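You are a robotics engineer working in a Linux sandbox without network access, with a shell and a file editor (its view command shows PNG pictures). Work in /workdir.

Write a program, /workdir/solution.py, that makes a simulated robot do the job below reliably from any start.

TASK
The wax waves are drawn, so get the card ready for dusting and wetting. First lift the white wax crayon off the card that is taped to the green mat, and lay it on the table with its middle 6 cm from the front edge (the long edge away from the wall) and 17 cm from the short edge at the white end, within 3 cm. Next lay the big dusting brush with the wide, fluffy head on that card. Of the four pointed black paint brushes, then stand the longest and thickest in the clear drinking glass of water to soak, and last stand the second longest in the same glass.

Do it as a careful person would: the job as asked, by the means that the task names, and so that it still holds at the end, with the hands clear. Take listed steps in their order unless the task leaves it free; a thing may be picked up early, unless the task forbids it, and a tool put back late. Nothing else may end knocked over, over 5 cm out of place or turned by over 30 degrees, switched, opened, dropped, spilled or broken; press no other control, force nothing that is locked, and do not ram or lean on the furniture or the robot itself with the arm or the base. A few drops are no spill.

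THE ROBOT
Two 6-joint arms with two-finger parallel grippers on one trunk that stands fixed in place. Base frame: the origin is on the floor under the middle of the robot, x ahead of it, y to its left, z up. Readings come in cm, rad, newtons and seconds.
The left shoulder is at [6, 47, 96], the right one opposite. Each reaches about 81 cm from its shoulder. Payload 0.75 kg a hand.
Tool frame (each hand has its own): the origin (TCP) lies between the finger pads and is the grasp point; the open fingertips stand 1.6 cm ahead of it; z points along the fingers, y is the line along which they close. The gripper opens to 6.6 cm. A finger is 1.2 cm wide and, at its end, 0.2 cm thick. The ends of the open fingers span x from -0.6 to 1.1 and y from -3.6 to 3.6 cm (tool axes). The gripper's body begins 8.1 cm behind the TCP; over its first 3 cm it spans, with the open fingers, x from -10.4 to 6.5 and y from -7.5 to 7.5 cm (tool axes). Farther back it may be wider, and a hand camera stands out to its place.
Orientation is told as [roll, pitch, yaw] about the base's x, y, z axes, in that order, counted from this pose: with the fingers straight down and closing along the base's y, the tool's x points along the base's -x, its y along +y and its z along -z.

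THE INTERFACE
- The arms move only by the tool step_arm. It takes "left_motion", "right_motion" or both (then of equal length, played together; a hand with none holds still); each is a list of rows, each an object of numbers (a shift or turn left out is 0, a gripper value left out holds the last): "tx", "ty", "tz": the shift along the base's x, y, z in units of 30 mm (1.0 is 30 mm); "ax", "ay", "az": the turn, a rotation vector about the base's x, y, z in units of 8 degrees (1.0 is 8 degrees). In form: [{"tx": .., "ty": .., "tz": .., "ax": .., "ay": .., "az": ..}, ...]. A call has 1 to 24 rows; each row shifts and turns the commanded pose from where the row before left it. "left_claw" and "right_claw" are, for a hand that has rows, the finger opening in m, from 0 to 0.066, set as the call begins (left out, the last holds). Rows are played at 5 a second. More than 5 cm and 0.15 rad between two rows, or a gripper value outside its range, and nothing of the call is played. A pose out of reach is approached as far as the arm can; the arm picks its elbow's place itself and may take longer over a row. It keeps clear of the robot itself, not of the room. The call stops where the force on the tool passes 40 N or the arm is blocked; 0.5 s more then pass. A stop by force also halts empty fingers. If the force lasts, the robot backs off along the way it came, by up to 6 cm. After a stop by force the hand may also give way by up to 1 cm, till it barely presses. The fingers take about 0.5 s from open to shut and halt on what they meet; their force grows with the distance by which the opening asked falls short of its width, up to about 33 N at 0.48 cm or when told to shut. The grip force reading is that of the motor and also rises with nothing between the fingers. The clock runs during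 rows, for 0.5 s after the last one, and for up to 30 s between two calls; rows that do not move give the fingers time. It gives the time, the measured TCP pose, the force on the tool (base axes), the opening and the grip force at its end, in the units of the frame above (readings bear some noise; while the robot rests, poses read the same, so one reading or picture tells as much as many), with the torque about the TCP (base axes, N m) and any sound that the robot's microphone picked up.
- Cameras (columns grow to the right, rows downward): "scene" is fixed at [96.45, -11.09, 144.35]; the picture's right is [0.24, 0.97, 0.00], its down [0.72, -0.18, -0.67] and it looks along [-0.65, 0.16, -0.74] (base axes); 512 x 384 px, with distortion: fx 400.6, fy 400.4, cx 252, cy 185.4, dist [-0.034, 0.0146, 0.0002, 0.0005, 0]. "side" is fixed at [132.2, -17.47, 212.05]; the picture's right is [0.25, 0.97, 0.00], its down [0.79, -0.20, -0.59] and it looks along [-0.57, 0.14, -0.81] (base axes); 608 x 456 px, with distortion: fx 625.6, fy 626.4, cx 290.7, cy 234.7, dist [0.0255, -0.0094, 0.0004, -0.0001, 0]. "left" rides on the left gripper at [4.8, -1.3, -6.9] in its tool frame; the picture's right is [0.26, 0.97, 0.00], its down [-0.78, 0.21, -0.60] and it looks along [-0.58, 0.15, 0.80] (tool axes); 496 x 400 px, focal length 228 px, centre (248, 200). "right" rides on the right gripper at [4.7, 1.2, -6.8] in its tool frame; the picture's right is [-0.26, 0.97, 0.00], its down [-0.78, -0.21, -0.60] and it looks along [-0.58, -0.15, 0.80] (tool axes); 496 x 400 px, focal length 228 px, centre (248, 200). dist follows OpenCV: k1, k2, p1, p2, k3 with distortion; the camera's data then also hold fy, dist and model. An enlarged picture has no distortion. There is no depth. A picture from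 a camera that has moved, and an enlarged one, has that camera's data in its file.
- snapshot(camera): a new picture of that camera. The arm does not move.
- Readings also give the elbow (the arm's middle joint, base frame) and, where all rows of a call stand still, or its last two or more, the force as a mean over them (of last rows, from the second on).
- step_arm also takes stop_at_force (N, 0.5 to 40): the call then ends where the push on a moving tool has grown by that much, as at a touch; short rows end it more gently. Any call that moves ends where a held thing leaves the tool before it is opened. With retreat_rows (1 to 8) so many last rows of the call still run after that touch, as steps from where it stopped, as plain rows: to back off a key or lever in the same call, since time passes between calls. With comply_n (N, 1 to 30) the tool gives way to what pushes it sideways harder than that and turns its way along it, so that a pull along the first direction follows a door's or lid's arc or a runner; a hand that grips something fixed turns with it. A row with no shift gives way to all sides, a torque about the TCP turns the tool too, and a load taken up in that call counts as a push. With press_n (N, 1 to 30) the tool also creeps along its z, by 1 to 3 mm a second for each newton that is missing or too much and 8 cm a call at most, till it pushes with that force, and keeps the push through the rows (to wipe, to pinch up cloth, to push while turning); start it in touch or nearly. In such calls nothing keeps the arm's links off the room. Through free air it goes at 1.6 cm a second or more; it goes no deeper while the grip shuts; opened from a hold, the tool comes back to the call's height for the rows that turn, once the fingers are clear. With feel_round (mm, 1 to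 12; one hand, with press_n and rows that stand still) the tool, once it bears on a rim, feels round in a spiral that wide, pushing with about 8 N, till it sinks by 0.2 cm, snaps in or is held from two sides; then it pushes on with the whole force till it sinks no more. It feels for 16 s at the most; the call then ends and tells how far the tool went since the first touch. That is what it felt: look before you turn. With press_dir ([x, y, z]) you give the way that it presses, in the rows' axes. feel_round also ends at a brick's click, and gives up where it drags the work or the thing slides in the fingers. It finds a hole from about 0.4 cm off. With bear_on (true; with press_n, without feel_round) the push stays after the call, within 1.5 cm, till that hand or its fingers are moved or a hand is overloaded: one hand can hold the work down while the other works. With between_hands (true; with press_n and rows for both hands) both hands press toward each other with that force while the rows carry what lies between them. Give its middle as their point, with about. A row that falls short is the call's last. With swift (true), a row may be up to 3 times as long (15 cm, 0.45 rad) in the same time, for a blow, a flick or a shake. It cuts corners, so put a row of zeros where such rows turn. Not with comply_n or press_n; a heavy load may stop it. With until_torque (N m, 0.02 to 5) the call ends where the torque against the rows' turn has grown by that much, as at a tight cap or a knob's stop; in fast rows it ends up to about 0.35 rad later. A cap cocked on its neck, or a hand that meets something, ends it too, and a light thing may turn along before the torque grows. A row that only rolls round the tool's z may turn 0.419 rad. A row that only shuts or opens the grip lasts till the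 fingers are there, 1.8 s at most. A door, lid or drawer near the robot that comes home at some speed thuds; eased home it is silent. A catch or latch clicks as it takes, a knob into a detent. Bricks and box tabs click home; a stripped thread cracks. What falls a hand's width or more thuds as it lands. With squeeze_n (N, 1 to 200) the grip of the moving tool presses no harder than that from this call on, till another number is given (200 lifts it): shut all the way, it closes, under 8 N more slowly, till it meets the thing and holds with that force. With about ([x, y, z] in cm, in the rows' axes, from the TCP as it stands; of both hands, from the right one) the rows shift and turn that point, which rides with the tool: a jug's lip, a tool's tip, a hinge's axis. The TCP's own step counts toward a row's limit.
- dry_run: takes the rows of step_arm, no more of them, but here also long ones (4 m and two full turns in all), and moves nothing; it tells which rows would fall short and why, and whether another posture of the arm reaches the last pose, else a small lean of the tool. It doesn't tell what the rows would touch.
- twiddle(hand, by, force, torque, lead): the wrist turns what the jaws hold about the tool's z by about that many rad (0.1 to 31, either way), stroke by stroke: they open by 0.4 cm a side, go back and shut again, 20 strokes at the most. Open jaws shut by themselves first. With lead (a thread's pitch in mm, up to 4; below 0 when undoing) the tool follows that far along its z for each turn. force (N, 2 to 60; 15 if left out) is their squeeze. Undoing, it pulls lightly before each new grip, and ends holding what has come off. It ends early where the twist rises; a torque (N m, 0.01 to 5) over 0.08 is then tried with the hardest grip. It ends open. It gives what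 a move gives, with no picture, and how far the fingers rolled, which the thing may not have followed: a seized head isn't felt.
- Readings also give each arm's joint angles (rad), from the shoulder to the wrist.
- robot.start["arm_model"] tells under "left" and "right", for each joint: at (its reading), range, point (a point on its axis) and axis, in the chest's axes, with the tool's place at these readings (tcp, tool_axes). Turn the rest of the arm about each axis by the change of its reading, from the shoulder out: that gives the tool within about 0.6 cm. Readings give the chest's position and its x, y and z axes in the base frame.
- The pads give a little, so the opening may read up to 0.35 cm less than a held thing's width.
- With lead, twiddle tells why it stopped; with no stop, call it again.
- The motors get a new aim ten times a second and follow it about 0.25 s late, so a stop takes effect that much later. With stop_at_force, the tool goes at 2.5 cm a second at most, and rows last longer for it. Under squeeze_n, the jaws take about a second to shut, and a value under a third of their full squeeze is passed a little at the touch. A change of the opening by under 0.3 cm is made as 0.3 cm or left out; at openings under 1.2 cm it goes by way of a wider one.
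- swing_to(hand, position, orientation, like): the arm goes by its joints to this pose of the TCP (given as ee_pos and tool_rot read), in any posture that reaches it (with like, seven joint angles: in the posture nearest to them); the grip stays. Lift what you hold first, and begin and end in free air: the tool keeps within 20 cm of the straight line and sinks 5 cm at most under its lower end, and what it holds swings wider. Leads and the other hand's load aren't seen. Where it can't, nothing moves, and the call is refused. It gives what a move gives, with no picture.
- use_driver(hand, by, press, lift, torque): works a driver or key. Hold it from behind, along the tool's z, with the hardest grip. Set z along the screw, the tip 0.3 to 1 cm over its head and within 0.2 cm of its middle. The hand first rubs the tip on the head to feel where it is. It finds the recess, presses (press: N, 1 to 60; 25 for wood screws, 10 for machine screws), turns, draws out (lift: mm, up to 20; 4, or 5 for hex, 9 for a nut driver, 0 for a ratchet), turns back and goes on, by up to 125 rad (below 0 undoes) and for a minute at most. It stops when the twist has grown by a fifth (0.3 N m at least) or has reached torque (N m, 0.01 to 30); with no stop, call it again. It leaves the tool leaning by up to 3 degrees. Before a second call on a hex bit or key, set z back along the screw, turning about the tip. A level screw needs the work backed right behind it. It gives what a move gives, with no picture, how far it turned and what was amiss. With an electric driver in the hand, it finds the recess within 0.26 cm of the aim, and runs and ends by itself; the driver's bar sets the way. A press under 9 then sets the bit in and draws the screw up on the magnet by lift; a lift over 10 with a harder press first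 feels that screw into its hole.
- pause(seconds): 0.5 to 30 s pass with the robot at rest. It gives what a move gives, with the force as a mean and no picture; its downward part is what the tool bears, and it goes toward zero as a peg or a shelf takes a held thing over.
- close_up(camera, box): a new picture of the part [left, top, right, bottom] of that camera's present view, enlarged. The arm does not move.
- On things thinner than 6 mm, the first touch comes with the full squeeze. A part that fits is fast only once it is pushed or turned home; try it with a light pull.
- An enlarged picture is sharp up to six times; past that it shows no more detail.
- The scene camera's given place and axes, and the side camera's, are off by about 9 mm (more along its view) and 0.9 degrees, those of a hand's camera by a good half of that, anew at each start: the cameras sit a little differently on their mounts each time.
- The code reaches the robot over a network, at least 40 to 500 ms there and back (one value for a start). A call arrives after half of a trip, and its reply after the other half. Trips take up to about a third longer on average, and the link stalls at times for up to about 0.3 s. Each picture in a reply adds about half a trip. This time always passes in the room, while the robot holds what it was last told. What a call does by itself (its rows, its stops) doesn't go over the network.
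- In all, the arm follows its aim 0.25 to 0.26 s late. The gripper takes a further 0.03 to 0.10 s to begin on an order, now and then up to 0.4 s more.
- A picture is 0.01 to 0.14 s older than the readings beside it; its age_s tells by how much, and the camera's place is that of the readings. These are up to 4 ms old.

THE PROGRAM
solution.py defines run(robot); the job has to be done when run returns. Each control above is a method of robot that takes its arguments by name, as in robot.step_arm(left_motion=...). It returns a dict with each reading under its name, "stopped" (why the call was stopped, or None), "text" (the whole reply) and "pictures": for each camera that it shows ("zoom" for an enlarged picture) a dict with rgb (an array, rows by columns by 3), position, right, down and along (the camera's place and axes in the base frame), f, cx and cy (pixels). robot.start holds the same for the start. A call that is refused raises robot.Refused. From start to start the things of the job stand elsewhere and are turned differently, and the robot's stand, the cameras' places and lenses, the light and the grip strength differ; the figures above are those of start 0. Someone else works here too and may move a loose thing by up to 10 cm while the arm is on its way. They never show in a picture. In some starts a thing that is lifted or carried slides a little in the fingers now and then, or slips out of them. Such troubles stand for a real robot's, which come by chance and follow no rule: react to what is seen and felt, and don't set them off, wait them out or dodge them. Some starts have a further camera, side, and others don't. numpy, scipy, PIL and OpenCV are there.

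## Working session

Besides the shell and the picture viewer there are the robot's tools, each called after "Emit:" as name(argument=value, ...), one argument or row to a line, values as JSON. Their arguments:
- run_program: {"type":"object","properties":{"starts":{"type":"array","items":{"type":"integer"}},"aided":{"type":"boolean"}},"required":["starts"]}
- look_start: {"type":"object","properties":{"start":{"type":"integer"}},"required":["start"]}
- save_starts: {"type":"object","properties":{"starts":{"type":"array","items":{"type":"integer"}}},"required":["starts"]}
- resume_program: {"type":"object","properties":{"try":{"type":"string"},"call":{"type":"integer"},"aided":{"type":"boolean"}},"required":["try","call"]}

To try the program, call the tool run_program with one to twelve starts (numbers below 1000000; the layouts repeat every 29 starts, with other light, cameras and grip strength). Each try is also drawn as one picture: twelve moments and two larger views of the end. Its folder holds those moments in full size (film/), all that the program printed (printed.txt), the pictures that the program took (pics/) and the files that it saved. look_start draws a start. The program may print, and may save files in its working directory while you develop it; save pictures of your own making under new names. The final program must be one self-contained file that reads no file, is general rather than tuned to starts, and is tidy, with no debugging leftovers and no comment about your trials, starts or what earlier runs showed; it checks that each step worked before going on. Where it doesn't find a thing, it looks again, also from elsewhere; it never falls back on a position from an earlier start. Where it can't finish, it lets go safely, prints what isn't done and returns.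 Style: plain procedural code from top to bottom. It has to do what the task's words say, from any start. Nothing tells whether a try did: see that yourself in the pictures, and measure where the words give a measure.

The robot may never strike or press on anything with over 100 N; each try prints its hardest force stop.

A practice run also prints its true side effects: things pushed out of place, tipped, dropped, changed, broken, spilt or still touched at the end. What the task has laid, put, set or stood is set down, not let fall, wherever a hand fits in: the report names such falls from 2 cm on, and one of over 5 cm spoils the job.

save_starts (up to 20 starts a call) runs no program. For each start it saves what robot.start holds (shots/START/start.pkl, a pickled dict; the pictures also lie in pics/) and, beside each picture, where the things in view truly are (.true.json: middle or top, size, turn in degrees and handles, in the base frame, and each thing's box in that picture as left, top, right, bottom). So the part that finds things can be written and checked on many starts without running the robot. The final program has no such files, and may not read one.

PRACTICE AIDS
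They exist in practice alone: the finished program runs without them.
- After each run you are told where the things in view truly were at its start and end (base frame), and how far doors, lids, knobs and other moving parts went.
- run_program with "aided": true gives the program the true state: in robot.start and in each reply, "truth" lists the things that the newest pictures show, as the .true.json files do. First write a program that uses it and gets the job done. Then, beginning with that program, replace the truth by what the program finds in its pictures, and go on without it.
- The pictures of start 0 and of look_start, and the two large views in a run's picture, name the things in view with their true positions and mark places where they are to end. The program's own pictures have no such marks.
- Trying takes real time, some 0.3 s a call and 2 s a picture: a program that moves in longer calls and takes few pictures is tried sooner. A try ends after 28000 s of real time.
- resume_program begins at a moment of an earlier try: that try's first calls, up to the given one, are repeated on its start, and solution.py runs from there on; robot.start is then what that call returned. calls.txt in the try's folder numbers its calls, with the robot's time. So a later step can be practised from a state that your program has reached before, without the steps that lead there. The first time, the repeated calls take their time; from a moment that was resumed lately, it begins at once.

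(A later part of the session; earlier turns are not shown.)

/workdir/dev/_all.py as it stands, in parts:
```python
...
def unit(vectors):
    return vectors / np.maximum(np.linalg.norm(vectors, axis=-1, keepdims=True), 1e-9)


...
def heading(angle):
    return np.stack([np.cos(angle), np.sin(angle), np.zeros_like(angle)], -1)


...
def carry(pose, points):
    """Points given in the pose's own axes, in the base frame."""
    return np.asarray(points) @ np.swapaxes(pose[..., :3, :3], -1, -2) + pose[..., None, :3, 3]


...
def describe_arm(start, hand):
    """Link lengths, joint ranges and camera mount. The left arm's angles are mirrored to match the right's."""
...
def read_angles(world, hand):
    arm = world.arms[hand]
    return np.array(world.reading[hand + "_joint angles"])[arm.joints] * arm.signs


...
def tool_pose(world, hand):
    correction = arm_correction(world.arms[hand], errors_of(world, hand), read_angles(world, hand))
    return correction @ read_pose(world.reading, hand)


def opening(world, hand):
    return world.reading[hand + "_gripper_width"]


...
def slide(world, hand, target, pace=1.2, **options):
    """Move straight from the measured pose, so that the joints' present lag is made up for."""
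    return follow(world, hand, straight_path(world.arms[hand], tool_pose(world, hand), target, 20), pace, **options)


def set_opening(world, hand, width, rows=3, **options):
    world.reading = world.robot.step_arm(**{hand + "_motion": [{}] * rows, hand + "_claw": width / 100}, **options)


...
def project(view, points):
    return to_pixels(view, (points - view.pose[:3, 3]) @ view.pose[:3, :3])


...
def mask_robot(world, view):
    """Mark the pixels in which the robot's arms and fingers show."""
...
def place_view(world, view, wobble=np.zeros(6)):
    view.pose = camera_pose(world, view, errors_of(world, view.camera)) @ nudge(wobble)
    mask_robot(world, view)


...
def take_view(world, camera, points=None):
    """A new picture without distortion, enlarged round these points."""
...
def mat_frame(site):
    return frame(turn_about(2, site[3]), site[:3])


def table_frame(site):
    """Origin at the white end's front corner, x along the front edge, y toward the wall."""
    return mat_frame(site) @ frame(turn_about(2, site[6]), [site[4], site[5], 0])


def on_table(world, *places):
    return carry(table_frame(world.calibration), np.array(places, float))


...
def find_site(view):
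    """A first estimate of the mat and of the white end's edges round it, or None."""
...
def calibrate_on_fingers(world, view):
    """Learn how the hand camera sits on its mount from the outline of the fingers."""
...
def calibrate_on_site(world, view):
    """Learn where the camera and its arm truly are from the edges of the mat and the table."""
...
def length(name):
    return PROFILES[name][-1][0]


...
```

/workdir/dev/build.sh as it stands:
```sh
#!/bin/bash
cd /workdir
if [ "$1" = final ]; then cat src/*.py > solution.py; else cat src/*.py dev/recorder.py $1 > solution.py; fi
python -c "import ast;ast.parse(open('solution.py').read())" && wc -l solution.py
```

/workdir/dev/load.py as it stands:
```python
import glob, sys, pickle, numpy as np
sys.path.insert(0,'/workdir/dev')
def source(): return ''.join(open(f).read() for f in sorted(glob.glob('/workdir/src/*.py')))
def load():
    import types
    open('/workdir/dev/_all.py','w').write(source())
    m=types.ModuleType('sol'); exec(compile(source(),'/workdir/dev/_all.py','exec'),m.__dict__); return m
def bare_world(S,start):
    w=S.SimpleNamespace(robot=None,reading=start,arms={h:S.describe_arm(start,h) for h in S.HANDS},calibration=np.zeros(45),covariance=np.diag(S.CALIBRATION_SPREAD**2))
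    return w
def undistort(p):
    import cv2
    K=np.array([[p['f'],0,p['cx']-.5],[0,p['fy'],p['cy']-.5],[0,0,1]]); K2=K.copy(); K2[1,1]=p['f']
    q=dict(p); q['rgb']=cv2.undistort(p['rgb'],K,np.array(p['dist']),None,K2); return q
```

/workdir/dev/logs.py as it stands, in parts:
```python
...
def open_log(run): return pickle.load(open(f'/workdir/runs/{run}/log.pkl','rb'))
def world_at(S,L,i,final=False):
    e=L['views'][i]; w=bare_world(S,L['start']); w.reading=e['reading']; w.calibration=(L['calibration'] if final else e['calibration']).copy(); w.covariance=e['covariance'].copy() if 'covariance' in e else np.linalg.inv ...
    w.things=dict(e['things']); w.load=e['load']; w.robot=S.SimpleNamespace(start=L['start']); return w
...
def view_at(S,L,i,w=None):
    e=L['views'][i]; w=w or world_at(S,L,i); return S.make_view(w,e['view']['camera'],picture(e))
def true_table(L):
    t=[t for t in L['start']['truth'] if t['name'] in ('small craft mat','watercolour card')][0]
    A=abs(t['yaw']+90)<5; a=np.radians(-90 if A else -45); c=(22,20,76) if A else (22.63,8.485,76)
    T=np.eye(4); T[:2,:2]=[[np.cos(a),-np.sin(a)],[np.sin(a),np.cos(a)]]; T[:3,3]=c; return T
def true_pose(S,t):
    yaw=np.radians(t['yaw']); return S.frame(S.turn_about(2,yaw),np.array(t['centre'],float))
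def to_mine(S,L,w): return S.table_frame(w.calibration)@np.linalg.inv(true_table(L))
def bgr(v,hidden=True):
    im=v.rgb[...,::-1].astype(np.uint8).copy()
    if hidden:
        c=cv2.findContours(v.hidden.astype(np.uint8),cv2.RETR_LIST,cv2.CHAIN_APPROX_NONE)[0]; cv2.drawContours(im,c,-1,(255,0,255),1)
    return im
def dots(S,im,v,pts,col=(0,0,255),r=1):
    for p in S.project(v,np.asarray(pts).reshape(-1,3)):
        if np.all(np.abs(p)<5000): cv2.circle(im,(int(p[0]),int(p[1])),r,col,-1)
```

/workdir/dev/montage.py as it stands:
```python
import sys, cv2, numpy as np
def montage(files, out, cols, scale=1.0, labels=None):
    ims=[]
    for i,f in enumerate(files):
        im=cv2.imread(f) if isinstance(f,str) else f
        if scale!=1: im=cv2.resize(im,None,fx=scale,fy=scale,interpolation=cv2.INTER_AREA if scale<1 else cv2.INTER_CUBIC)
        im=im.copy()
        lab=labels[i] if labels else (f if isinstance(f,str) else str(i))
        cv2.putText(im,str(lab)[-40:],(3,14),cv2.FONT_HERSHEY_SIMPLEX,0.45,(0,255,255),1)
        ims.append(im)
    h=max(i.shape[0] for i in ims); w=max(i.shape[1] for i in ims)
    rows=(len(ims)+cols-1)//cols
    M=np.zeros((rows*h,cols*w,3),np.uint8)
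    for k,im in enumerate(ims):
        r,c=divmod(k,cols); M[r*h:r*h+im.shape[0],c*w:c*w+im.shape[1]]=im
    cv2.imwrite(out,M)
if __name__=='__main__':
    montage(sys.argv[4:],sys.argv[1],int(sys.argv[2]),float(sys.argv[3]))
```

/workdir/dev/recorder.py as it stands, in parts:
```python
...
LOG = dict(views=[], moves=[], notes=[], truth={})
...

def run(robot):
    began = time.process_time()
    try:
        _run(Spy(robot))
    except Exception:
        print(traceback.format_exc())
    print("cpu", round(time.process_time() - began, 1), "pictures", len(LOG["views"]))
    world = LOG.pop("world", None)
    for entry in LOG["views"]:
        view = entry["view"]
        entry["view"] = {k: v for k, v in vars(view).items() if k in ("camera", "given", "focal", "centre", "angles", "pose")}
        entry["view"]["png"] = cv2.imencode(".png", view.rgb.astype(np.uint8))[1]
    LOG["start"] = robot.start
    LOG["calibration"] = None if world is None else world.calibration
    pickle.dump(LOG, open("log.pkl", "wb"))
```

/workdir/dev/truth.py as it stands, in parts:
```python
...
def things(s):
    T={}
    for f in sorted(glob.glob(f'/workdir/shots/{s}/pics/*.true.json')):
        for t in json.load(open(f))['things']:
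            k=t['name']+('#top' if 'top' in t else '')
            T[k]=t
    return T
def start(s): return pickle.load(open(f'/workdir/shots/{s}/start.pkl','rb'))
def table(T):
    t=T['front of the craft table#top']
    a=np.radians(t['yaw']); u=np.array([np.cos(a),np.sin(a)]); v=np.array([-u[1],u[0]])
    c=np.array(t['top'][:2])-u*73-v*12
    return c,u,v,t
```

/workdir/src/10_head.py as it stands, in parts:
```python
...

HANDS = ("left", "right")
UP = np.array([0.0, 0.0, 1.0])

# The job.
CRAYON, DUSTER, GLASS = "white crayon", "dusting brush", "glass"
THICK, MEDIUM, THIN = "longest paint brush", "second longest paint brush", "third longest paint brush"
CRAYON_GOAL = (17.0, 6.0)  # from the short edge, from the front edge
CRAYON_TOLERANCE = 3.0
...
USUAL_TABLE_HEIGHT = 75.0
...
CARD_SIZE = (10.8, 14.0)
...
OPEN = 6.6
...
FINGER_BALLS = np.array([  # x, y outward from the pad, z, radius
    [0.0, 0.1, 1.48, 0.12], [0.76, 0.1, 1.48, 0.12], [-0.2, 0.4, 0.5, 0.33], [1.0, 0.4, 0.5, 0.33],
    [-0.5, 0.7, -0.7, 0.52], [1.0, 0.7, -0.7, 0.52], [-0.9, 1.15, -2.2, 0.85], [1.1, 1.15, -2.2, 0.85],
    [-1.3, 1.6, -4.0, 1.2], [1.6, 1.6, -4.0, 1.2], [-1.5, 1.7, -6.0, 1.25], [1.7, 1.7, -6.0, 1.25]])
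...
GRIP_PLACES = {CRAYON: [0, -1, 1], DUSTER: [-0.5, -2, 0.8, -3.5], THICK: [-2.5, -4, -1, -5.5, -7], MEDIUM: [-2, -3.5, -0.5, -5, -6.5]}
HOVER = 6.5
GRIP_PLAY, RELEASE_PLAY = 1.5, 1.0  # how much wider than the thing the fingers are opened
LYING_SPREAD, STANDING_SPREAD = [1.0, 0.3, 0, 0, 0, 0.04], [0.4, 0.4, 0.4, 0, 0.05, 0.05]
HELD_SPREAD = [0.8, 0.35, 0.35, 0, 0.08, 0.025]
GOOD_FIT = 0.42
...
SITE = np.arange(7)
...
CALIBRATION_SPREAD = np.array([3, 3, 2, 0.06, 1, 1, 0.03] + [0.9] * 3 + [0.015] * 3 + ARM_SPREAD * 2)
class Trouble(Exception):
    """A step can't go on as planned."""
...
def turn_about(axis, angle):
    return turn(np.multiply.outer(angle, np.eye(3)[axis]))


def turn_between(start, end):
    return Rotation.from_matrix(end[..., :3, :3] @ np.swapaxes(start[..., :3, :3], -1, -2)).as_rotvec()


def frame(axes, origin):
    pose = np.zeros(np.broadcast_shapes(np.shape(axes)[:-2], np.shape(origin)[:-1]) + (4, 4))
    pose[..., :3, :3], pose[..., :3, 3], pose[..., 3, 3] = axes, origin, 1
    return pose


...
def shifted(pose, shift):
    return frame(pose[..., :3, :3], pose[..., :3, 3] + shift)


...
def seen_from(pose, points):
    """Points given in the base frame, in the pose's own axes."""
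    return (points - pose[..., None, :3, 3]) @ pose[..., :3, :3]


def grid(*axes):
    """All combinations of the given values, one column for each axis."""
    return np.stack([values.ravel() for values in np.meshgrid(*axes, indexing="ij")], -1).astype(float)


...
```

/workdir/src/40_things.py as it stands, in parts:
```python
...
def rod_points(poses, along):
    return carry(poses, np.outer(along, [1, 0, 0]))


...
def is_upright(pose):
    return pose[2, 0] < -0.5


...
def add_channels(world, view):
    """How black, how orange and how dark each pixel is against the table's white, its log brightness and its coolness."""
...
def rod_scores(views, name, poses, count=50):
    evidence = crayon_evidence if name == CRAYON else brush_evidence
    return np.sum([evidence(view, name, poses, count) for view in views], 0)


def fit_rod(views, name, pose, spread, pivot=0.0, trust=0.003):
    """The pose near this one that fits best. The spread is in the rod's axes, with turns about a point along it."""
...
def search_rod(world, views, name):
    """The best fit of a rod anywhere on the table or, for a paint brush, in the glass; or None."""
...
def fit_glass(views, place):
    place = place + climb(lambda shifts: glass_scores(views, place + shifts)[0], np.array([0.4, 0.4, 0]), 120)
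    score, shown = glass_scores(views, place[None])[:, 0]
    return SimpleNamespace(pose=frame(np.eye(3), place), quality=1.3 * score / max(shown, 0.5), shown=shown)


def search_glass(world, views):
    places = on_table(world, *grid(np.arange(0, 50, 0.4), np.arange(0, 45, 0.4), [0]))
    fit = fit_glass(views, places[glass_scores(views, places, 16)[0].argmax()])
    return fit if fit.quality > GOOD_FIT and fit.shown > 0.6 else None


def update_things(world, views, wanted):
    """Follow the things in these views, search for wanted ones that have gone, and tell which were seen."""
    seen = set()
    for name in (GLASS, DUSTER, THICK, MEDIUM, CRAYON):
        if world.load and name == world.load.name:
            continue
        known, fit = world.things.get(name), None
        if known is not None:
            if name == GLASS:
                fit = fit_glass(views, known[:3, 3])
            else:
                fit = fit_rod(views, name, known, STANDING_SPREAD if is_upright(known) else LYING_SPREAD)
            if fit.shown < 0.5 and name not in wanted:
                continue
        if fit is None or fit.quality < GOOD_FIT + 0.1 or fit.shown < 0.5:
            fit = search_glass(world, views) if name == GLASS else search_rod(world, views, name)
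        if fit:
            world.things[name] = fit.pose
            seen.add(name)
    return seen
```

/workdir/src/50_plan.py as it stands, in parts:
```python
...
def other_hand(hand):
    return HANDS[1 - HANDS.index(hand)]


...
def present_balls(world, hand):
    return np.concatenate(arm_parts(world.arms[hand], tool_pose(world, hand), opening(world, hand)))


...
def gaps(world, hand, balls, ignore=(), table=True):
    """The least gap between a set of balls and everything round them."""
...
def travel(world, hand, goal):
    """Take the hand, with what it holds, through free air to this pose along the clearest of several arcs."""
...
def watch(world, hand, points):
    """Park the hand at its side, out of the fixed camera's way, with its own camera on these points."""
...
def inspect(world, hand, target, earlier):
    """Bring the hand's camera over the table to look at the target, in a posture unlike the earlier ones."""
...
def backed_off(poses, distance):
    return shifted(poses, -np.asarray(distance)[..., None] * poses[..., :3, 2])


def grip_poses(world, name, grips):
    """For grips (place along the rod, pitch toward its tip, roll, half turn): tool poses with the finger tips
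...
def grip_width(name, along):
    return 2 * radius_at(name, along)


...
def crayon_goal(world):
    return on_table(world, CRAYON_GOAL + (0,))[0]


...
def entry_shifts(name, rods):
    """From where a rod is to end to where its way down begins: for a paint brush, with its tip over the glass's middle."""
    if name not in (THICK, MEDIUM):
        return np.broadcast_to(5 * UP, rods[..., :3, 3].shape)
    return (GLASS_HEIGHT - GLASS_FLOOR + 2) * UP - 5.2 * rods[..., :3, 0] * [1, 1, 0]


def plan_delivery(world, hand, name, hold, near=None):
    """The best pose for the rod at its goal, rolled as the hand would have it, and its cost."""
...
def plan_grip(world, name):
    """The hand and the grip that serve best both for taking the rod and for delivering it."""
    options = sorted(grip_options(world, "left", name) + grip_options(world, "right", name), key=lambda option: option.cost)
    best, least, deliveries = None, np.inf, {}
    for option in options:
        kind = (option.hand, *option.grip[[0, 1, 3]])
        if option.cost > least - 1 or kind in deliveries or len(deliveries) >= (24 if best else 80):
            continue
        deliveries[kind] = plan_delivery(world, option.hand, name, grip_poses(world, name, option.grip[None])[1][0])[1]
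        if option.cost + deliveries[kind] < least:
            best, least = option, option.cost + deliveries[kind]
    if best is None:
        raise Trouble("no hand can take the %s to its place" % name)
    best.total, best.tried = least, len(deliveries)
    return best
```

```bash
cd /workdir && export OPENBLAS_NUM_THREADS=1 && python - <<'E'
import sys; sys.path.insert(0,'dev')
from logs import *
import json
for s in range(29):
    T=TR.things(s); TT=true_table(dict(start=dict(truth=list(T.values()))))
    try: c,u,v,t=TR.table(T); print(s,c,t['yaw'],t['top'],t['size'],TT[:2,3], [ (k,v.get('centre')) for k,v in T.items() if 'goal' in k or 'craft mat' in k])
    except KeyError: print(s,'none')
print(json.load(open('shots/11/pics/000_scene.true.json')).keys())
E
```

```text
0 [25.1   8.13] -45.0 [85.2, -35.0, 76.0] [146.0, 24.0] [22.63  8.48] [('small craft mat', [62.2, -7.1, 76.1])]
1 [25.1   8.13] -45.0 [85.2, -35.0, 76.0] [146.0, 24.0] [22.63  8.48] [('small craft mat', [62.2, -7.0, 76.1])]
2 [23.5 18. ] -90.0 [35.5, -55.0, 76.0] [146.0, 24.0] [22. 20.] [('small craft mat', [39.0, -19.0, 76.1])]
3 [25.1   8.13] -45.0 [85.2, -35.0, 76.0] [146.0, 24.0] [22.63  8.48] [('small craft mat', [62.2, -7.1, 76.1])]
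4 [23.5 18. ] -90.0 [35.5, -55.0, 76.0] [146.0, 24.0] [22. 20.] [('small craft mat', [39.0, -19.0, 76.1])]
5 [23.5 18. ] -90.0 [35.5, -55.0, 76.0] [146.0, 24.0] [22. 20.] [('small craft mat', [39.0, -19.0, 76.1])]
6 [23.5 18. ] -90.0 [35.5, -55.0, 76.0] [146.0, 24.0] [22. 20.] [('small craft mat', [39.0, -19.0, 76.1])]
7 [23.5 18. ] -90.0 [35.5, -55.0, 76.0] [146.0, 24.0] [22. 20.] [('small craft mat', [39.0, -19.0, 76.1])]
8 [23.5 18. ] -90.0 [35.5, -55.0, 76.0] [146.0, 24.0] [22. 20.] [('small craft mat', [39.0, -19.0, 76.1])]
9 [23.5 18. ] -90.0 [35.5, -55.0, 76.0] [146.0, 24.0] [22. 20.] [('small craft mat', [39.0, -19.0, 76.1])]
10 [25.1   8.13] -45.0 [85.2, -35.0, 76.0] [146.0, 24.0] [22.63  8.48] []
11 [23.5 18. ] -90.0 [35.5, -55.0, 76.0] [146.0, 24.0] [22. 20.] [('small craft mat', [39.0, -19.0, 76.1])]
12 [25.1   8.13] -45.0 [85.2, -35.0, 76.0] [146.0, 24.0] [22.63  8.48] [('small craft mat', [62.2, -7.1, 76.1])]
13 [23.5 18. ] -90.0 [35.5, -55.0, 76.0] [146.0, 24.0] [22. 20.] [('small craft mat', [39.0, -19.0, 76.1])]
14 [23.5 18. ] -90.0 [35.5, -55.0, 76.0] [146.0, 24.0] [22. 20.] [('small craft mat', [39.0, -19.0, 76.1])]
15 [25.1   8.13] -45.0 [85.2, -35.0, 76.0] [146.0, 24.0] [22.63  8.48] [('small craft mat', [62.2, -7.1, 76.1])]
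16 [25.1   8.13] -45.0 [85.2, -35.0, 76.0] [146.0, 24.0] [22.63  8.48] [('small craft mat', [62.2, -7.1, 76.1])]
17 [23.5 18. ] -90.0 [35.5, -55.0, 76.0] [146.0, 24.0] [22. 20.] [('small craft mat', [39.0, -19.0, 76.1])]
18 [25.1   8.13] -45.0 [85.2, -35.0, 76.0] [146.0, 24.0] [22.63  8.48] [('small craft mat', [62.2, -7.1, 76.1])]
19 [25.1   8.13] -45.0 [85.2, -35.0, 76.0] [146.0, 24.0] [22.63  8.48] [('small craft mat', [62.2, -7.1, 76.1])]
20 none
21 [25.1   8.13] -45.0 [85.2, -35.0, 76.0] [146.0, 24.0] [22.63  8.48] [('small craft mat', [62.2, -7.1, 76.1])]
22 [23.5 18. ] -90.0 [35.5, -55.0, 76.0] [146.0, 24.0] [22. 20.] [('small craft mat', [39.0, -19.0, 76.1])]
23 [25.1   8.13] -45.0 [85.2, -35.0, 76.0] [146.0, 24.0] [22.63  8.48] [('small craft mat', [62.2, -7.1, 76.1])]
24 [23.5 18. ] -90.0 [35.5, -55.0, 76.0] [146.0, 24.0] [22. 20.] [('small craft mat', [39.0, -19.0, 76.1])]
25 [23.5 18. ] -90.0 [35.5, -55.0, 76.0] [146.0, 24.0] [22. 20.] [('small craft mat', [39.0, -19.0, 76.1])]
26 [23.5 18. ] -90.0 [35.5, -55.0, 76.0] [146.0, 24.0] [22. 20.] [('small craft mat', [39.0, -19.0, 76.1])]
27 [23.5 18. ] -90.0 [35.5, -55.0, 76.0] [146.0, 24.0] [22. 20.] [('small craft mat', [39.0, -19.0, 76.1])]
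28 [25.1   8.13] -45.0 [85.2, -35.0, 76.0] [146.0, 24.0] [22.63  8.48] [('small craft mat', [62.2, -7.1, 76.1])]
dict_keys(['time_s', 'things'])
```

```bash
cd /workdir && export OPENBLAS_NUM_THREADS=1 && python - <<'E'
import sys; sys.path.insert(0,'dev')
from logs import *
import collections
D=collections.defaultdict(list)
for s in range(29):
    T=TR.things(s); TT=true_table(dict(start=dict(truth=list(T.values())))); I=np.linalg.inv(TT)
    a=np.degrees(np.arctan2(TT[1,0],TT[0,0]))
    for k,t in T.items():
        if 'centre' in t: D[k].append(np.r_[(I@np.r_[t['centre'],1])[:3],(t['yaw']-a+180)%360-180,t['size']])
for k,v in D.items():
    v=np.array(v); print(f'{k:32s}',len(v),'min',v.min(0)[:4],'max',v.max(0)[:4],'size',v[0,4:])
E
```

```text
Traceback (most recent call last):
  File "<stdin>", line 9, in <module>
KeyError: 'yaw'
```

```bash
cd /workdir && export OPENBLAS_NUM_THREADS=1 && python - <<'E'
import sys; sys.path.insert(0,'dev')
from logs import *
import collections
D=collections.defaultdict(list)
for s in range(29):
    T=TR.things(s); TT=true_table(dict(start=dict(truth=list(T.values())))); I=np.linalg.inv(TT)
    a=np.degrees(np.arctan2(TT[1,0],TT[0,0]))
    for k,t in T.items():
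        if 'centre' in t and 'size' in t: D[k].append(np.r_[(I@np.r_[t['centre'],1])[:3],(t.get('yaw',0)-a+180)%360-180,t['size']])
for k,v in D.items():
    v=np.array(v); print(f'{k:32s}',len(v),'min',v.min(0)[:4],'max',v.max(0)[:4],'size',v[0,4:])
E
```

```text
white wax crayon                 29 min [ 37.8  15.9   0.7 169. ] max [ 37.8  15.9   0.7 169. ] size [8.8 0.8 0.8]
soft dusting brush               29 min [ 25.    7.1   1.  -88. ] max [ 29.1   15.48   1.   103.  ] size [19.8  3.1  3.1]
watercolour card                 29 min [38.86 16.75  0.2   0.  ] max [38.93 16.82  0.2   0.  ] size [10.8 14.   0. ]
thick paint brush                29 min [   5.63   26.      0.6  -179.  ] max [ 18.28  34.7    0.6  178.  ] size [22.5  1.1  1.1]
medium paint brush               29 min [  8.2   7.3   0.4 -90. ] max [ 21.61  21.1    0.4  162.  ] size [20.   0.9  0.9]
brush glass                      29 min [   2.8    4.4    4.6 -121. ] max [ 11.99  20.5    4.6  156.  ] size [8.  7.8 9.2]
bottom-edge tape strip           28 min [38.86  9.8   0.2   0.  ] max [38.9   9.89  0.2   0.  ] size [13.8  1.3  0. ]
left-edge tape strip             29 min [ 33.49  16.96   0.3  -90.  ] max [ 33.5  17.    0.3 -90. ] size [16.5  1.3  0. ]
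flat greeting card               22 min [21.96 36.97  0.   -3.  ] max [22. 37.  0. -3.] size [10.8 14.   0. ]
small craft mat                  28 min [38.93 16.96  0.1   0.  ] max [39.   17.03  0.1   0.  ] size [14.9 19.8  0.2]
right-edge tape strip            26 min [ 44.37  16.9    0.3  -90.  ] max [ 44.4   16.96   0.3  -89.  ] size [17.3  1.3  0. ]
top-edge tape strip              27 min [38.86 23.68  0.2   0.  ] max [38.93 23.75  0.2   0.  ] size [9.9 1.3 0. ]
hello stamp                      3 min [ 11.99  55.     1.3  -12.  ] max [ 11.99  55.     1.3  -12.  ] size [5.2 2.4 2.7]
practice card                    15 min [36. 39.  0.  4.] max [36. 39.  0.  4.] size [10.8 14.   0. ]
fine paint brush                 15 min [52.6 40.2  0.3 94. ] max [52.7 40.2  0.3 94. ] size [16.2  0.4  0.4]
thin paint brush                 5 min [53.5 42.2  0.4 97. ] max [53.5 42.2  0.4 97. ] size [18.2  0.6  0.6]
```

```bash
cd /workdir && cat > src/60_look.py <<'E'
# ---------------------------------------------------------------- looking

def work_area(world):
    return on_table(world, *grid(np.linspace(-2, 48, 6), np.linspace(-2, 44, 6), [0]))


def park(world, points):
    for hand in sorted(HANDS, key=lambda hand: tool_pose(world, hand)[2, 3]):
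        watch(world, hand, points)


def survey(world):
    """Find the table and calibrate all three cameras on it."""
    world.calibration[2] = USUAL_TABLE_HEIGHT
    park(world, grid(np.linspace(22, 70, 6), np.linspace(-28, 28, 6), [USUAL_TABLE_HEIGHT]))
    for camera in CAMERAS:
        view = take_view(world, camera)
        site = find_site(view)
        if site is not None:
            world.calibration[SITE] = site
            if calibrate_on_site(world, view):
                break
    else:
        raise Trouble("the table with the green mat was not found")
    for hand in HANDS:
        earlier, on_fingers, on_site = [], False, 0
        for place in [(24, 10, 0), (34, 14, 0), (20, 8, 0), (34, 14, 0), (24, 22, 0), (30, 16, 0)]:
            inspect(world, hand, on_table(world, place)[0], earlier)
            view = take_view(world, hand)
            on_fingers = on_fingers or calibrate_on_fingers(world, view)
            on_site += calibrate_on_site(world, view)
            if on_fingers and on_site >= 4:
                break
        watch(world, hand, work_area(world))


def look(world, cameras, points):
    """New views of these points, each set right by the table's edges where they show."""
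    views = [take_view(world, camera, points) for camera in cameras]
    for view in views:
        calibrate_on_site(world, view)
        add_channels(world, view)
    return views


def look_round(world):
    """Find all things with the hands parked, and look from over the table for any that don't show."""
    area = work_area(world)
    park(world, area)
    missing = update_things(world, look(world, CAMERAS, np.r_[area, area[:14] + 15 * UP]), THINGS)
    for place, hand in product([(12, 12, 0), (36, 16, 0), (16, 36, 0)], HANDS):
        if not missing:
            break
        inspect(world, hand, on_table(world, place)[0], [])
        missing &= update_things(world, look(world, ["scene", hand], None), missing)
        watch(world, hand, area)
    return missing


def largest_shift(before, after):
    return max(np.abs(rod_points(before[name], [-5, 5]) - rod_points(after[name], [-5, 5])).max() for name in before)


def measure_hold(world, views):
    """Find how the held rod sits in the fingers, in which it may have slid or turned."""
    load = world.load
    tool = tool_pose(world, load.hand)
    pivot = np.linalg.inv(load.hold)[0, 3]
    slides, swings = grid(np.arange(-3, 3.1, 0.5), np.arange(-0.6, 0.61, 0.04)).T
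    hinge = frame(np.eye(3), rod_points(load.hold, [pivot])[0])
    holds = hinge @ frame(turn_about(1, swings), np.zeros(3)) @ np.linalg.inv(hinge) @ shifted(load.hold, slides[:, None] * load.hold[:3, 0])
    scores = rod_scores(views, load.name, tool @ holds)[0] - 0.01 * np.abs(slides) - 0.15 * np.abs(swings)
    fit = fit_rod(views, load.name, tool @ holds[np.argmax(scores)], HELD_SPREAD, pivot)
    NOTE(world, "hold", slides[np.argmax(scores)], swings[np.argmax(scores)], fit=fit, name=load.name)
    if fit.quality * fit.shown > 0.25:
        load.hold = np.linalg.inv(tool) @ fit.pose


E
cat > src/70_job.py <<'E'
# ---------------------------------------------------------------- the steps

def is_holding(world, hand):
    return 0.15 < opening(world, hand) < 2.6


def check_load(world):
    if not is_holding(world, world.load.hand):
        raise Trouble("the %s has left the fingers" % world.load.name)


def advance(world, hand, targets, pace=1.2):
    """Slide from pose to pose; each leg makes up for what the one before fell short."""
    for target in targets:
        if not slide(world, hand, target, pace):
            raise Trouble("the %s hand was stopped: %s" % (hand, world.reading["stopped"]))
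        NOTE(world, "leg", hand, "off", (tool_pose(world, hand) - target)[:3, 3], "turn", np.degrees(turn_between(target, tool_pose(world, hand))))


def approach(world, name):
    """Bring an open hand over the rod and see from there exactly how it lies."""
    plan = plan_grip(world, name)
    NOTE(world, "plan", name, plan.hand, plan.grip[0], np.degrees(plan.grip[1:]), plan.cost)
    set_opening(world, plan.hand, OPEN, 1)
    travel(world, plan.hand, backed_off(grip_poses(world, name, plan.grip[None])[0][0], HOVER))
    before = dict(world.things)
    views = look(world, [plan.hand], None) + look(world, ["scene", other_hand(plan.hand)], work_area(world))
    missing = update_things(world, views, {name})
    if name in missing or largest_shift(before, world.things) > 1.5:
        raise Trouble("something has moved while the hand was on its way")
    place_view(world, views[0])
    fit = fit_rod(views[:1], name, world.things[name], LYING_SPREAD)
    NOTE(world, "own", fit=fit, name=name)
    if fit.quality > GOOD_FIT / 2:
        world.things[name] = fit.pose
    return plan


def pick_up(world, name):
    """Take the rod with the finger tips lightly on the table, and lift it."""
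    plan = approach(world, name)
    hand, (pose, hold) = plan.hand, np.concatenate(grip_poses(world, name, plan.grip[None]))
    set_opening(world, hand, grip_width(name, plan.grip[0]) + GRIP_PLAY, 1)
    advance(world, hand, backed_off(pose, [4, 1.8, -PRESS]))
    set_opening(world, hand, 0, squeeze_n=SQUEEZE)
    NOTE(world, "shut", hand, "off", (tool_pose(world, hand) - pose)[:3, 3], opening(world, hand), world.reading[hand + "_grip_force"])
    world.load = SimpleNamespace(hand=hand, name=name, hold=hold, origin=world.things.pop(name))
    check_load(world)
    advance(world, hand, [backed_off(pose, HOVER)])
    check_load(world)


def release(world):
    """Open the fingers a little, let the rod come to rest between them and draw the hand back."""
    hand, name = world.load.hand, world.load.name
    pose = tool_pose(world, hand)
    world.things[name], world.load = pose @ world.load.hold, None
    set_opening(world, hand, opening(world, hand) + RELEASE_PLAY, 5)
    advance(world, hand, backed_off(pose, [2.5, HOVER + 1]))


def deliver(world):
    """Carry the held rod to over its place, look again from there, set it down and let go."""
    load = world.load
    hand, name, near = load.hand, load.name, None
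    in_glass = name in (THICK, MEDIUM)
    for _ in range(5):
        rod, _ = plan_delivery(world, hand, name, load.hold, near)
        if rod is None:
            raise Trouble("the %s can't be brought to its place" % name)
        pose, shift = rod @ np.linalg.inv(load.hold), entry_shifts(name, rod)
        entry = shifted(pose, shift)
        if near is not None and np.abs(rod_points(entry @ load.hold, [-10, 10]) - rod_points(tool_pose(world, hand) @ load.hold, [-10, 10])).max() < 3:
            break
        travel(world, hand, entry)
        check_load(world)
        near, points = read_angles(world, hand), rod_points(entry @ load.hold, np.linspace(-12, 12, 7))
        if in_glass:
            watch(world, other_hand(hand), points)
        views = look(world, [hand], None) + look(world, ["scene", other_hand(hand)], np.r_[work_area(world), points])
        if update_things(world, views, {GLASS} if in_glass else set()) & {GLASS} and in_glass:
            raise Trouble("the glass does not show")
        if in_glass:
            measure_hold(world, look(world, ["scene", other_hand(hand)], points))
    else:
        raise Trouble("the place for the %s keeps changing" % name)
    if in_glass:
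        world.soaked.add(name)
    advance(world, hand, [entry, shifted(pose, 0.6 * shift), shifted(pose, 0.25 * shift), shifted(pose, 0 if in_glass else -PRESS * UP)])
    check_load(world)
    NOTE(world, "release", name=name, fit=SimpleNamespace(pose=tool_pose(world, hand) @ load.hold, quality=0, shown=0))
    release(world)


def recover(world):
    """After a trouble, lay down what is still held and lift the hands clear."""
    load = world.load
    if load and is_holding(world, load.hand):
        pose = load.origin @ np.linalg.inv(load.hold)
        travel(world, load.hand, backed_off(pose, HOVER))
        advance(world, load.hand, backed_off(pose, [2, -PRESS]))
        release(world)
    world.load = None
    for hand in HANDS:
        pose = tool_pose(world, hand)
        if gaps(world, hand, present_balls(world, hand)[:2 * len(FINGER_BALLS)]) < 3:
            slide(world, hand, backed_off(pose, HOVER))


def is_done(world, name):
    pose = world.things[name]
    if name == CRAYON:
        return np.linalg.norm((rod_points(pose, [-0.6, 0.6]) - crayon_goal(world))[:, :2], axis=1).max() < CRAYON_TOLERANCE - 0.1
    if name == DUSTER:
        places = seen_from(mat_frame(world.calibration), rod_points(pose, [-1, 4]))
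        return np.all(np.abs(places[:, :2]) < np.divide(CARD_SIZE, 2) - 1)
    return is_upright(pose)


def run(robot):
    world = SimpleNamespace(robot=robot, reading=robot.start, arms={hand: describe_arm(robot.start, hand) for hand in HANDS},
                            calibration=np.zeros(len(CALIBRATION_SPREAD)), covariance=np.diag(CALIBRATION_SPREAD ** 2),
                            things={}, whites={}, soaked=set(), load=None)
    open_steps = list(STEPS)
    try:
        survey(world)
        for attempt in range(ATTEMPTS + 1):
            missing = look_round(world)
            NOTE(world, "round", missing, all=True)
            open_steps = [name for name in STEPS if name in missing or not is_done(world, name)]
            if not open_steps or attempt == ATTEMPTS:
                break
            if open_steps[0] in missing:
                raise Trouble("the %s was not found" % open_steps[0])
            try:
                pick_up(world, open_steps[0])
                deliver(world)
            except Trouble as trouble:
                print("Trying again, as %s." % trouble)
                recover(world)
    except (Trouble, robot.Refused) as trouble:
        print("Giving up, as %s." % trouble)
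    print("Not done: " + "; ".join(STEPS[name] for name in open_steps) + "." if open_steps else "The job is done.")
E
python - <<'E'
p='src/10_head.py'; s=open(p).read()
s=s.replace('''HANDS = ("left", "right")
''','''HANDS = ("left", "right")
CAMERAS = ("scene",) + HANDS
''')
s=s.replace('''CRAYON_GOAL = (17''','''THINGS = (GLASS, DUSTER, THICK, MEDIUM, CRAYON)
STEPS = {CRAYON: "lay the white crayon near the table's front edge", DUSTER: "lay the dusting brush on the card",
         THICK: "stand the longest paint brush in the glass", MEDIUM: "stand the second longest paint brush in the glass"}
ATTEMPTS = 8
CRAYON_GOAL = (17''')
s=s.replace('''HOVER = 6.5
''','''HOVER, PRESS, SQUEEZE = 6.5, 0.4, 22.0
''')
open(p,'w').write(s)
p='src/40_things.py'; s=open(p).read()
i=s.index('def update_things')
s=s[:i]+'''def update_things(world, views, wanted):
    """Follow the things in these views, search for those that have gone, and tell which wanted ones don't show."""
    missing = set()
    for name in THINGS:
        if world.load and name == world.load.name:
            continue
        known, fit = world.things.get(name), None
        if known is not None:
            if name == GLASS:
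                fit = fit_glass(views, known[:3, 3])
            else:
                fit = fit_rod(views, name, known, STANDING_SPREAD if is_upright(known) else LYING_SPREAD)
            NOTE(world, "  follow", fit=fit, name=name, quiet=fit.quality > GOOD_FIT + 0.1)
            if fit.shown < 0.5 and name not in wanted:
                continue
        if fit is None or fit.quality < GOOD_FIT + 0.1 or fit.shown < 0.5:
            fit = search_glass(world, views) if name == GLASS else search_rod(world, views, name)
            NOTE(world, "  search", fit=fit, name=name)
        if fit:
            world.things[name] = fit.pose
        elif name in wanted:
            missing.add(name)
    return missing


'''
open(p,'w').write(s)
p='src/50_plan.py'; s=open(p).read()
s=s.replace("    best.total, best.tried = least, len(deliveries)\n","")
open(p,'w').write(s)
p='dev/recorder.py'; s=open(p).read()
s=s.replace('''def run(robot):''','''TRUE_NAMES = {CRAYON: 'white wax crayon', DUSTER: 'soft dusting brush', THICK: 'thick paint brush', MEDIUM: 'medium paint brush', GLASS: 'brush glass'}


def against_truth(world, name, pose):
    t = LOG["truth"].get(TRUE_NAMES[name])
    if t is None:
        return "at %s way %s" % (pose[:3, 3], pose[:3, 0])
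    ref = [t for t in world.robot.start["truth"] if t["name"] in ('small craft mat', 'watercolour card')][0]
    A = abs(ref["yaw"] + 90) < 5
    true_table = frame(turn_about(2, np.radians(-90 if A else -45)), (22, 20, 76) if A else (22.63, 8.485, 76))
    mine = true_table @ np.linalg.inv(table_frame(world.calibration)) @ pose
    error = mine[:3, 3] - t["centre"] + (4.6 * UP if name == GLASS else 0)
    if name == GLASS:
        return "err %s" % error
    return "err(rod axes) %s yaw %.1f/%s pitch %.1f/%s" % (error @ mine[:3, :3], np.degrees(np.arctan2(mine[1, 0], mine[0, 0])), t.get("yaw"), np.degrees(np.arcsin(mine[2, 0])), t.get("tilt"))


def NOTE(world, *words, fit=None, name=None, all=False, quiet=False):
    if quiet:
        return
    words = [round(float(w), 2) if isinstance(w, float) else w for w in words]
    if name:
        words += [name[:14], "none" if fit is None else "q %.2f shown %.2f %s" % (fit.quality, fit.shown, against_truth(world, name, fit.pose))]
    print("[%d v%d %.0fs]" % (world.robot.count, len(LOG["views"]), world.reading["clock"]), *words)
    if all:
        for name, pose in world.things.items():
            print("      ", name[:14], against_truth(world, name, pose))


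def run(robot):''')
open(p,'w').write(s)
p='dev/load.py'; s=open(p).read()
s=s.replace("m.__dict__); return m","m.__dict__); m.NOTE=lambda *a,**k:None; return m")
s=s.replace("covariance=np.diag(S.CALIBRATION_SPREAD**2))","covariance=np.diag(S.CALIBRATION_SPREAD**2),whites={},soaked=set(),things={},load=None)")
open(p,'w').write(s)
E
sed -i 's/^ATTEMPTS = 8/ATTEMPTS = 5/' src/10_head.py; dev/build.sh
```

```text
1406 solution.py
```

Emit:
run_program(
  starts=[22],
  aided=true,
)

```text
start 22: the program ran to its end; ended at 273 s after 101 calls; force stops 0; side effects: none; picture: runs/009_start22/film.png
truly, at the start (base frame, cm): white wax crayon middle [37.9, -17.8, 76.7], turned 79.0 degrees; front of the craft table top [35.5, -55.0, 76.0], turned -90.0 degrees; soft dusting brush middle [34.0, -6.0, 77.0], turned 0.0 degrees; watercolour card middle [38.8, -18.9, 76.2], turned -90.0 degrees; thick paint brush middle [49.4, 3.9, 76.6], turned -87.0 degrees; brush glass top [30.5, 14.5, 77.2], turned -122.0 degrees; medium paint brush middle [43.1, 7.6, 76.4], turned -83.0 degrees; brush glass middle [30.5, 14.5, 80.6], turned -122.0 degrees; bottom-edge tape strip middle [31.8, -18.9, 76.2], turned -90.0 degrees; left-edge tape strip middle [39.0, -13.5, 76.3], turned 180.0 degrees; small craft mat middle [39.0, -19.0, 76.1], turned -90.0 degrees; right-edge tape strip middle [38.9, -24.4, 76.3], turned -180.0 degrees; top-edge tape strip middle [45.7, -18.9, 76.2], turned -90.0 degrees; flat greeting card middle [59.0, -2.0, 76.0], turned -93.0 degrees; practice card middle [61.0, -16.0, 76.0], turned -86.0 degrees; fine paint brush middle [62.2, -32.7, 76.3], turned 4.0 degrees
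truly, at the end (base frame, cm): white wax crayon middle [37.9, -17.8, 76.7], turned 79.0 degrees; soft dusting brush middle [34.0, -6.0, 77.0], turned 0.0 degrees; watercolour card middle [38.8, -18.9, 76.2], turned -90.0 degrees; thick paint brush middle [49.4, 3.9, 76.6], turned -87.0 degrees; brush glass top [30.5, 14.5, 77.2], turned -122.0 degrees; medium paint brush middle [43.1, 7.6, 76.4], turned -83.0 degrees; brush glass middle [30.5, 14.5, 80.6], turned -122.0 degrees; bottom-edge tape strip middle [31.8, -18.9, 76.2], turned -90.0 degrees; right-edge tape strip middle [38.9, -24.4, 76.3], turned -180.0 degrees; small craft mat middle [39.0, -19.0, 76.1], turned -90.0 degrees; left-edge tape strip middle [39.0, -13.5, 76.3], turned 180.0 degrees; top-edge tape strip middle [45.7, -18.9, 76.2], turned -90.0 degrees
ayon err(rod axes) [ 0.98  0.12 -0.15] yaw -101.2/79.0 pitch 0.0/0
[75 v39 210s] plan white crayon right 0.0 [  0.   0. 180.] 0.0
[80 v42 214s]   follow dusting brush q 0.40 shown 2.51 err(rod axes) [ 0.51 -0.   -0.02] yaw -0.8/0.0 pitch 2.9/3
[80 v42 214s]   search dusting brush none
[80 v42 214s]   follow white crayon q -0.44 shown 2.00 err(rod axes) [ 0.67 -0.06 -0.15] yaw -101.8/79.0 pitch -0.0/0
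[80 v42 214s]   search white crayon none
Trying again, as something has moved while the hand was on its way.
[84 v45 227s]   follow white crayon q 0.33 shown 2.00 err(rod axes) [ 1.09  0.04 -0.15] yaw -101.5/79.0 pitch -0.0/0
[84 v45 227s]   search white crayon none
[88 v47 238s] round set()
       glass err [-0.02  0.01 -0.08]
       dusting brush err(rod axes) [ 0.59 -0.03 -0.02] yaw -0.0/0.0 pitch 2.9/3
       longest paint  err(rod axes) [ 0.07  0.18 -0.13] yaw -87.0/-87.0 pitch 0.0/0
       second longest err(rod axes) [ 0.06  0.14 -0.07] yaw -82.8/-83.0 pitch 0.6/1
       white crayon err(rod axes) [ 0.93  0.04 -0.15] yaw -100.0/79.0 pitch 0.0/0
[88 v47 238s] plan white crayon right 0.0 [  0.   0. 180.] 0.0
[93 v50 242s]   follow dusting brush q 0.38 shown 2.51 err(rod axes) [ 0.52  0.01 -0.03] yaw -0.5/0.0 pitch 2.9/3
[93 v50 242s]   search dusting brush none
[93 v50 242s]   follow white crayon q -0.35 shown 2.00 err(rod axes) [ 0.76 -0.01 -0.15] yaw -102.6/79.0 pitch 0.0/0
[93 v50 242s]   search white crayon none
Trying again, as something has moved while the hand was on its way.
[97 v53 254s]   follow dusting brush q 0.50 shown 3.00 err(rod axes) [ 0.42 -0.06 -0.03] yaw -0.5/0.0 pitch 2.9/3
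[97 v53 254s]   search dusting brush q 0.48 shown 3.00 err(rod axes) [ 0.4  -0.06 -0.01] yaw -0.4/0.0 pitch 2.9/3
[97 v53 254s]   follow white crayon q 0.36 shown 2.00 err(rod axes) [ 1.07  0.07 -0.16] yaw -101.1/79.0 pitch 0.0/0
[97 v53 254s]   search white crayon none
[101 v55 273s] round set()
       glass err [-0.08  0.02 -0.08]
       dusting brush err(rod axes) [ 0.6  -0.03 -0.  ] yaw -0.0/0.0 pitch 2.9/3
       longest paint  err(rod axes) [ 0.04  0.18 -0.13] yaw -87.1/-87.0 pitch 0.0/0
       second longest err(rod axes) [ 0.06  0.12 -0.07] yaw -83.0/-83.0 pitch 0.6/1
       white crayon err(rod axes) [ 0.93  0.04 -0.16] yaw -100.1/79.0 pitch 0.0/0
Not done: lay the white crayon near the table's front edge; lay the dusting brush on the card; stand the longest paint brush in the glass; stand the second longest paint brush in the glass.
cpu 114.5 pictures 55
```

```bash
cd /workdir && export OPENBLAS_NUM_THREADS=1 && head -30 runs/009_start22/printed.txt; cat > dev/show.py <<'E'
"""show.py run i j ...: montage of logged views with the believed things drawn"""
from logs import *
S=load(); L=open_log(sys.argv[1]); ims=[]; labs=[]
plain='-p' in sys.argv
for i in [int(a) for a in sys.argv[2:] if not a.startswith('-p')]:
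    e=L['views'][i]; w=world_at(S,L,i); v=view_at(S,L,i,w); v.pose=e['view']['pose']; S.mask_robot(w,v); im=bgr(v,not plain)
    if not plain:
        T=dict(w.things)
        if w.load: T[w.load.name]=S.tool_pose(w,w.load.hand)@w.load.hold
        for n,P in T.items():
            pts=S.heading(np.linspace(0,6.28,16))*3.85+[0,0,9.1] if n=='glass' else np.outer(np.linspace(-.5,.5,5),[S.length(n),0,0])
            dots(S,im,v,S.carry(P,pts))
    ims.append(im); labs.append(f"{i} {v.camera}")
n=len(ims); montage(ims,'dev/m1.png',min(n,3) if n!=4 else 2,1.0 if n>2 else 1.4,labs)
E
python dev/show.py 009_start22 42 43 44 47 48 49
```

```text
[31 v13 78s]   search glass q 0.74 shown 3.00 err [-0.18 -0.18  0.  ]
[31 v13 78s]   search dusting brush q 0.59 shown 3.00 err(rod axes) [ 0.1  -0.14 -0.02] yaw 0.1/0.0 pitch 2.9/3
[31 v13 78s]   search longest paint  q 0.77 shown 3.00 err(rod axes) [ 0.26  0.07 -0.05] yaw -87.0/-87.0 pitch 0.0/0
[31 v13 78s]   search second longest q 0.66 shown 3.00 err(rod axes) [0.34 0.01 0.01] yaw -83.5/-83.0 pitch 0.6/1
[31 v13 78s]   search white crayon none
[34 v15 102s]   search white crayon q 0.71 shown 1.00 err(rod axes) [ 0.93  0.19 -0.08] yaw -100.2/79.0 pitch 0.0/0
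[35 v15 109s] round set()
       glass err [-0.01 -0.04 -0.  ]
       dusting brush err(rod axes) [ 0.64 -0.01 -0.02] yaw -0.0/0.0 pitch 2.9/3
       longest paint  err(rod axes) [-0.19  0.22 -0.05] yaw -86.7/-87.0 pitch -0.0/0
       second longest err(rod axes) [0.05 0.16 0.  ] yaw -82.7/-83.0 pitch 0.6/1
       white crayon err(rod axes) [ 0.93  0.19 -0.08] yaw -100.2/79.0 pitch 0.0/0
[35 v15 109s] plan white crayon right 0.0 [  0.   0. 180.] 0.0
[41 v18 119s]   follow dusting brush q 0.48 shown 2.51 err(rod axes) [ 0.49  0.05 -0.04] yaw -0.7/0.0 pitch 2.9/3
[41 v18 119s]   search dusting brush q 0.46 shown 2.51 err(rod axes) [ 0.46  0.07 -0.02] yaw -0.7/0.0 pitch 2.9/3
[41 v18 119s]   follow white crayon q -0.26 shown 2.00 err(rod axes) [ 0.67 -0.07 -0.1 ] yaw -102.4/79.0 pitch -0.0/0
[41 v18 119s]   search white crayon none
Trying again, as something has moved while the hand was on its way.
[45 v21 130s]   follow dusting brush q 0.50 shown 3.00 err(rod axes) [ 0.48 -0.02 -0.05] yaw -0.2/0.0 pitch 2.9/3
[45 v21 130s]   search dusting brush q 0.48 shown 3.00 err(rod axes) [ 0.46 -0.04 -0.02] yaw -0.1/0.0 pitch 2.9/3
[45 v21 130s]   follow white crayon q 0.33 shown 2.00 err(rod axes) [ 0.98  0.02 -0.13] yaw -101.5/79.0 pitch 0.0/0
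[45 v21 130s]   search white crayon none
[49 v23 146s] round set()
       glass err [-0.05  0.02 -0.05]
       dusting brush err(rod axes) [ 0.6  -0.03 -0.02] yaw 0.0/0.0 pitch 2.9/3
       longest paint  err(rod axes) [ 0.03  0.2  -0.1 ] yaw -87.2/-87.0 pitch 0.0/0
       second longest err(rod axes) [ 0.05  0.15 -0.04] yaw -82.8/-83.0 pitch 0.6/1
       white crayon err(rod axes) [ 0.92  0.06 -0.13] yaw -100.2/79.0 pitch 0.0/0
[49 v23 146s] plan white crayon right 0.0 [  0.   0. 180.] 0.0
[54 v26 150s]   follow dusting brush q 0.40 shown 2.51 err(rod axes) [ 0.54  0.07 -0.02] yaw -0.6/0.0 pitch 2.9/3
```

View /workdir/dev/m1.png

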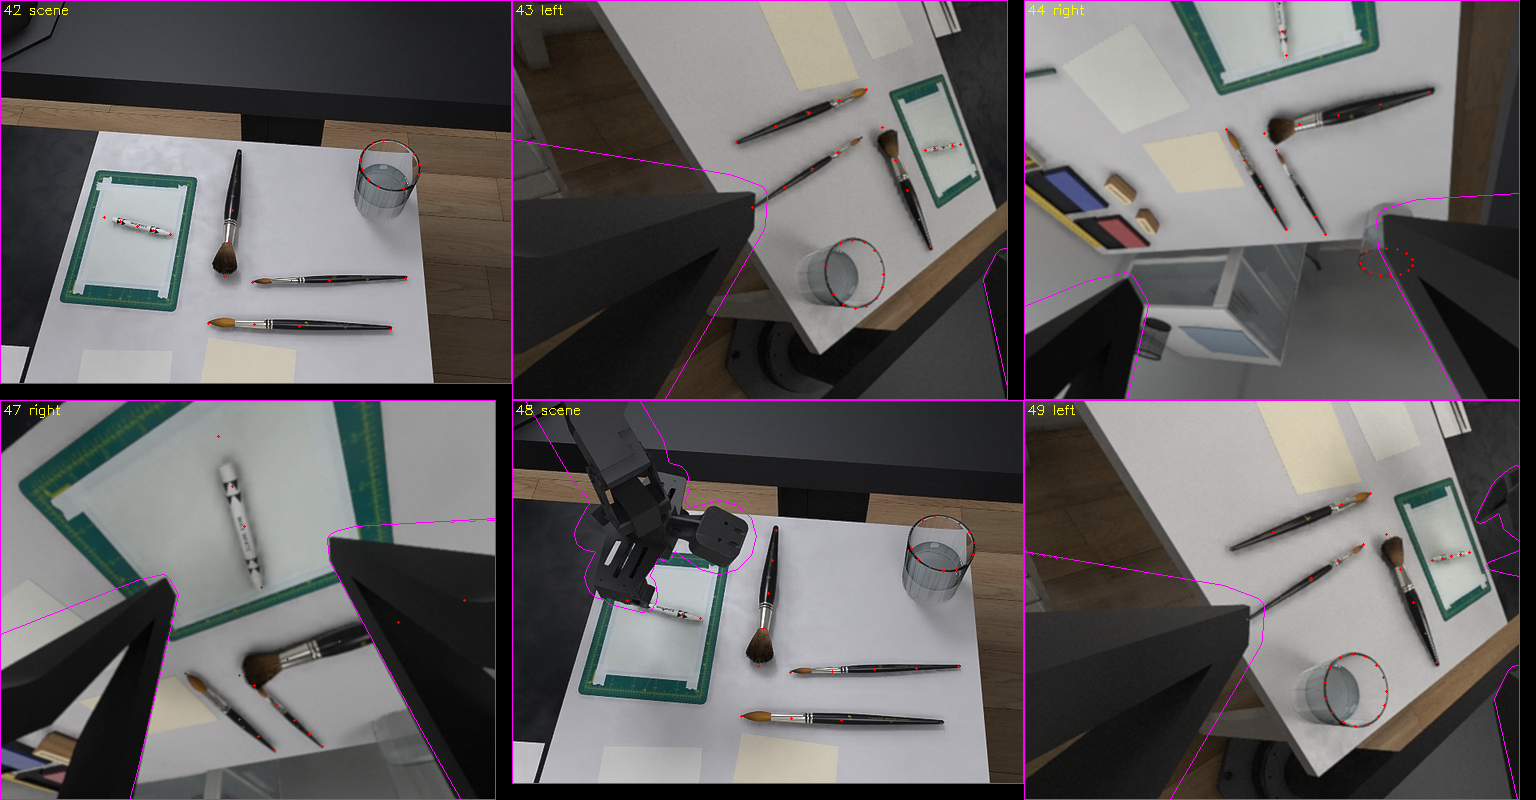

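```bash
cd /workdir && export OPENBLAS_NUM_THREADS=1 && cat > dev/t14.py <<'E'
from logs import *
S=load(); ims=[]; labs=[]
for run,idx in (('009_start22',[0,1,2,3,4,5,6,7,8,10,11,12,13,14,15,16,17,43,47,48]),('008_start1',[0,1,2,3,4,5,6,7,8,9]),('008_start2',[0,1,2,3,4,5,6,7,8,9])):
  L=open_log(run)
  for i in idx:
    if i>=len(L['views']): continue
    e=L['views'][i]; w=world_at(S,L,i,True); v=view_at(S,L,i,w)
    S.calibrate_on_site(w,v); S.add_channels(w,v)
    t=[t for t in L['start']['truth'] if t['name']=='white wax crayon'][0]
    P=to_mine(S,L,w)@true_pose(S,t)
    ac=S.unit(np.cross(P[:3,0],P[:3,3]-v.pose[:3,3]))
    a,b=np.meshgrid(np.arange(-6,6,.04),np.arange(-1.2,1.2,.04))
    px=S.project(v,P[:3,3]+a[...,None]*P[:3,0]+b[...,None]*ac)-.5
    im=cv2.remap(v.rgb[...,::-1].astype(np.uint8),px[...,0].astype('f'),px[...,1].astype('f'),cv2.INTER_LINEAR)
    im=np.clip(im*(200/np.percentile(im,80).clip(60)),0,255).astype(np.uint8)
    for k in range(-5,6): cv2.line(im,(150+25*k,55),(150+25*k,60),(0,0,255),1)
    f=S.fit_rod([v],S.CRAYON,P@S.frame(np.eye(3),[-.57,0,0]),S.LYING_SPREAD)
    ims.append(im); labs.append(f'{i} {v.camera[0]} q{f.quality:.2f}')
montage(ims,'dev/m1.png',4,1.3,labs)
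E
python dev/t14.py
```

```text
(no output)
```

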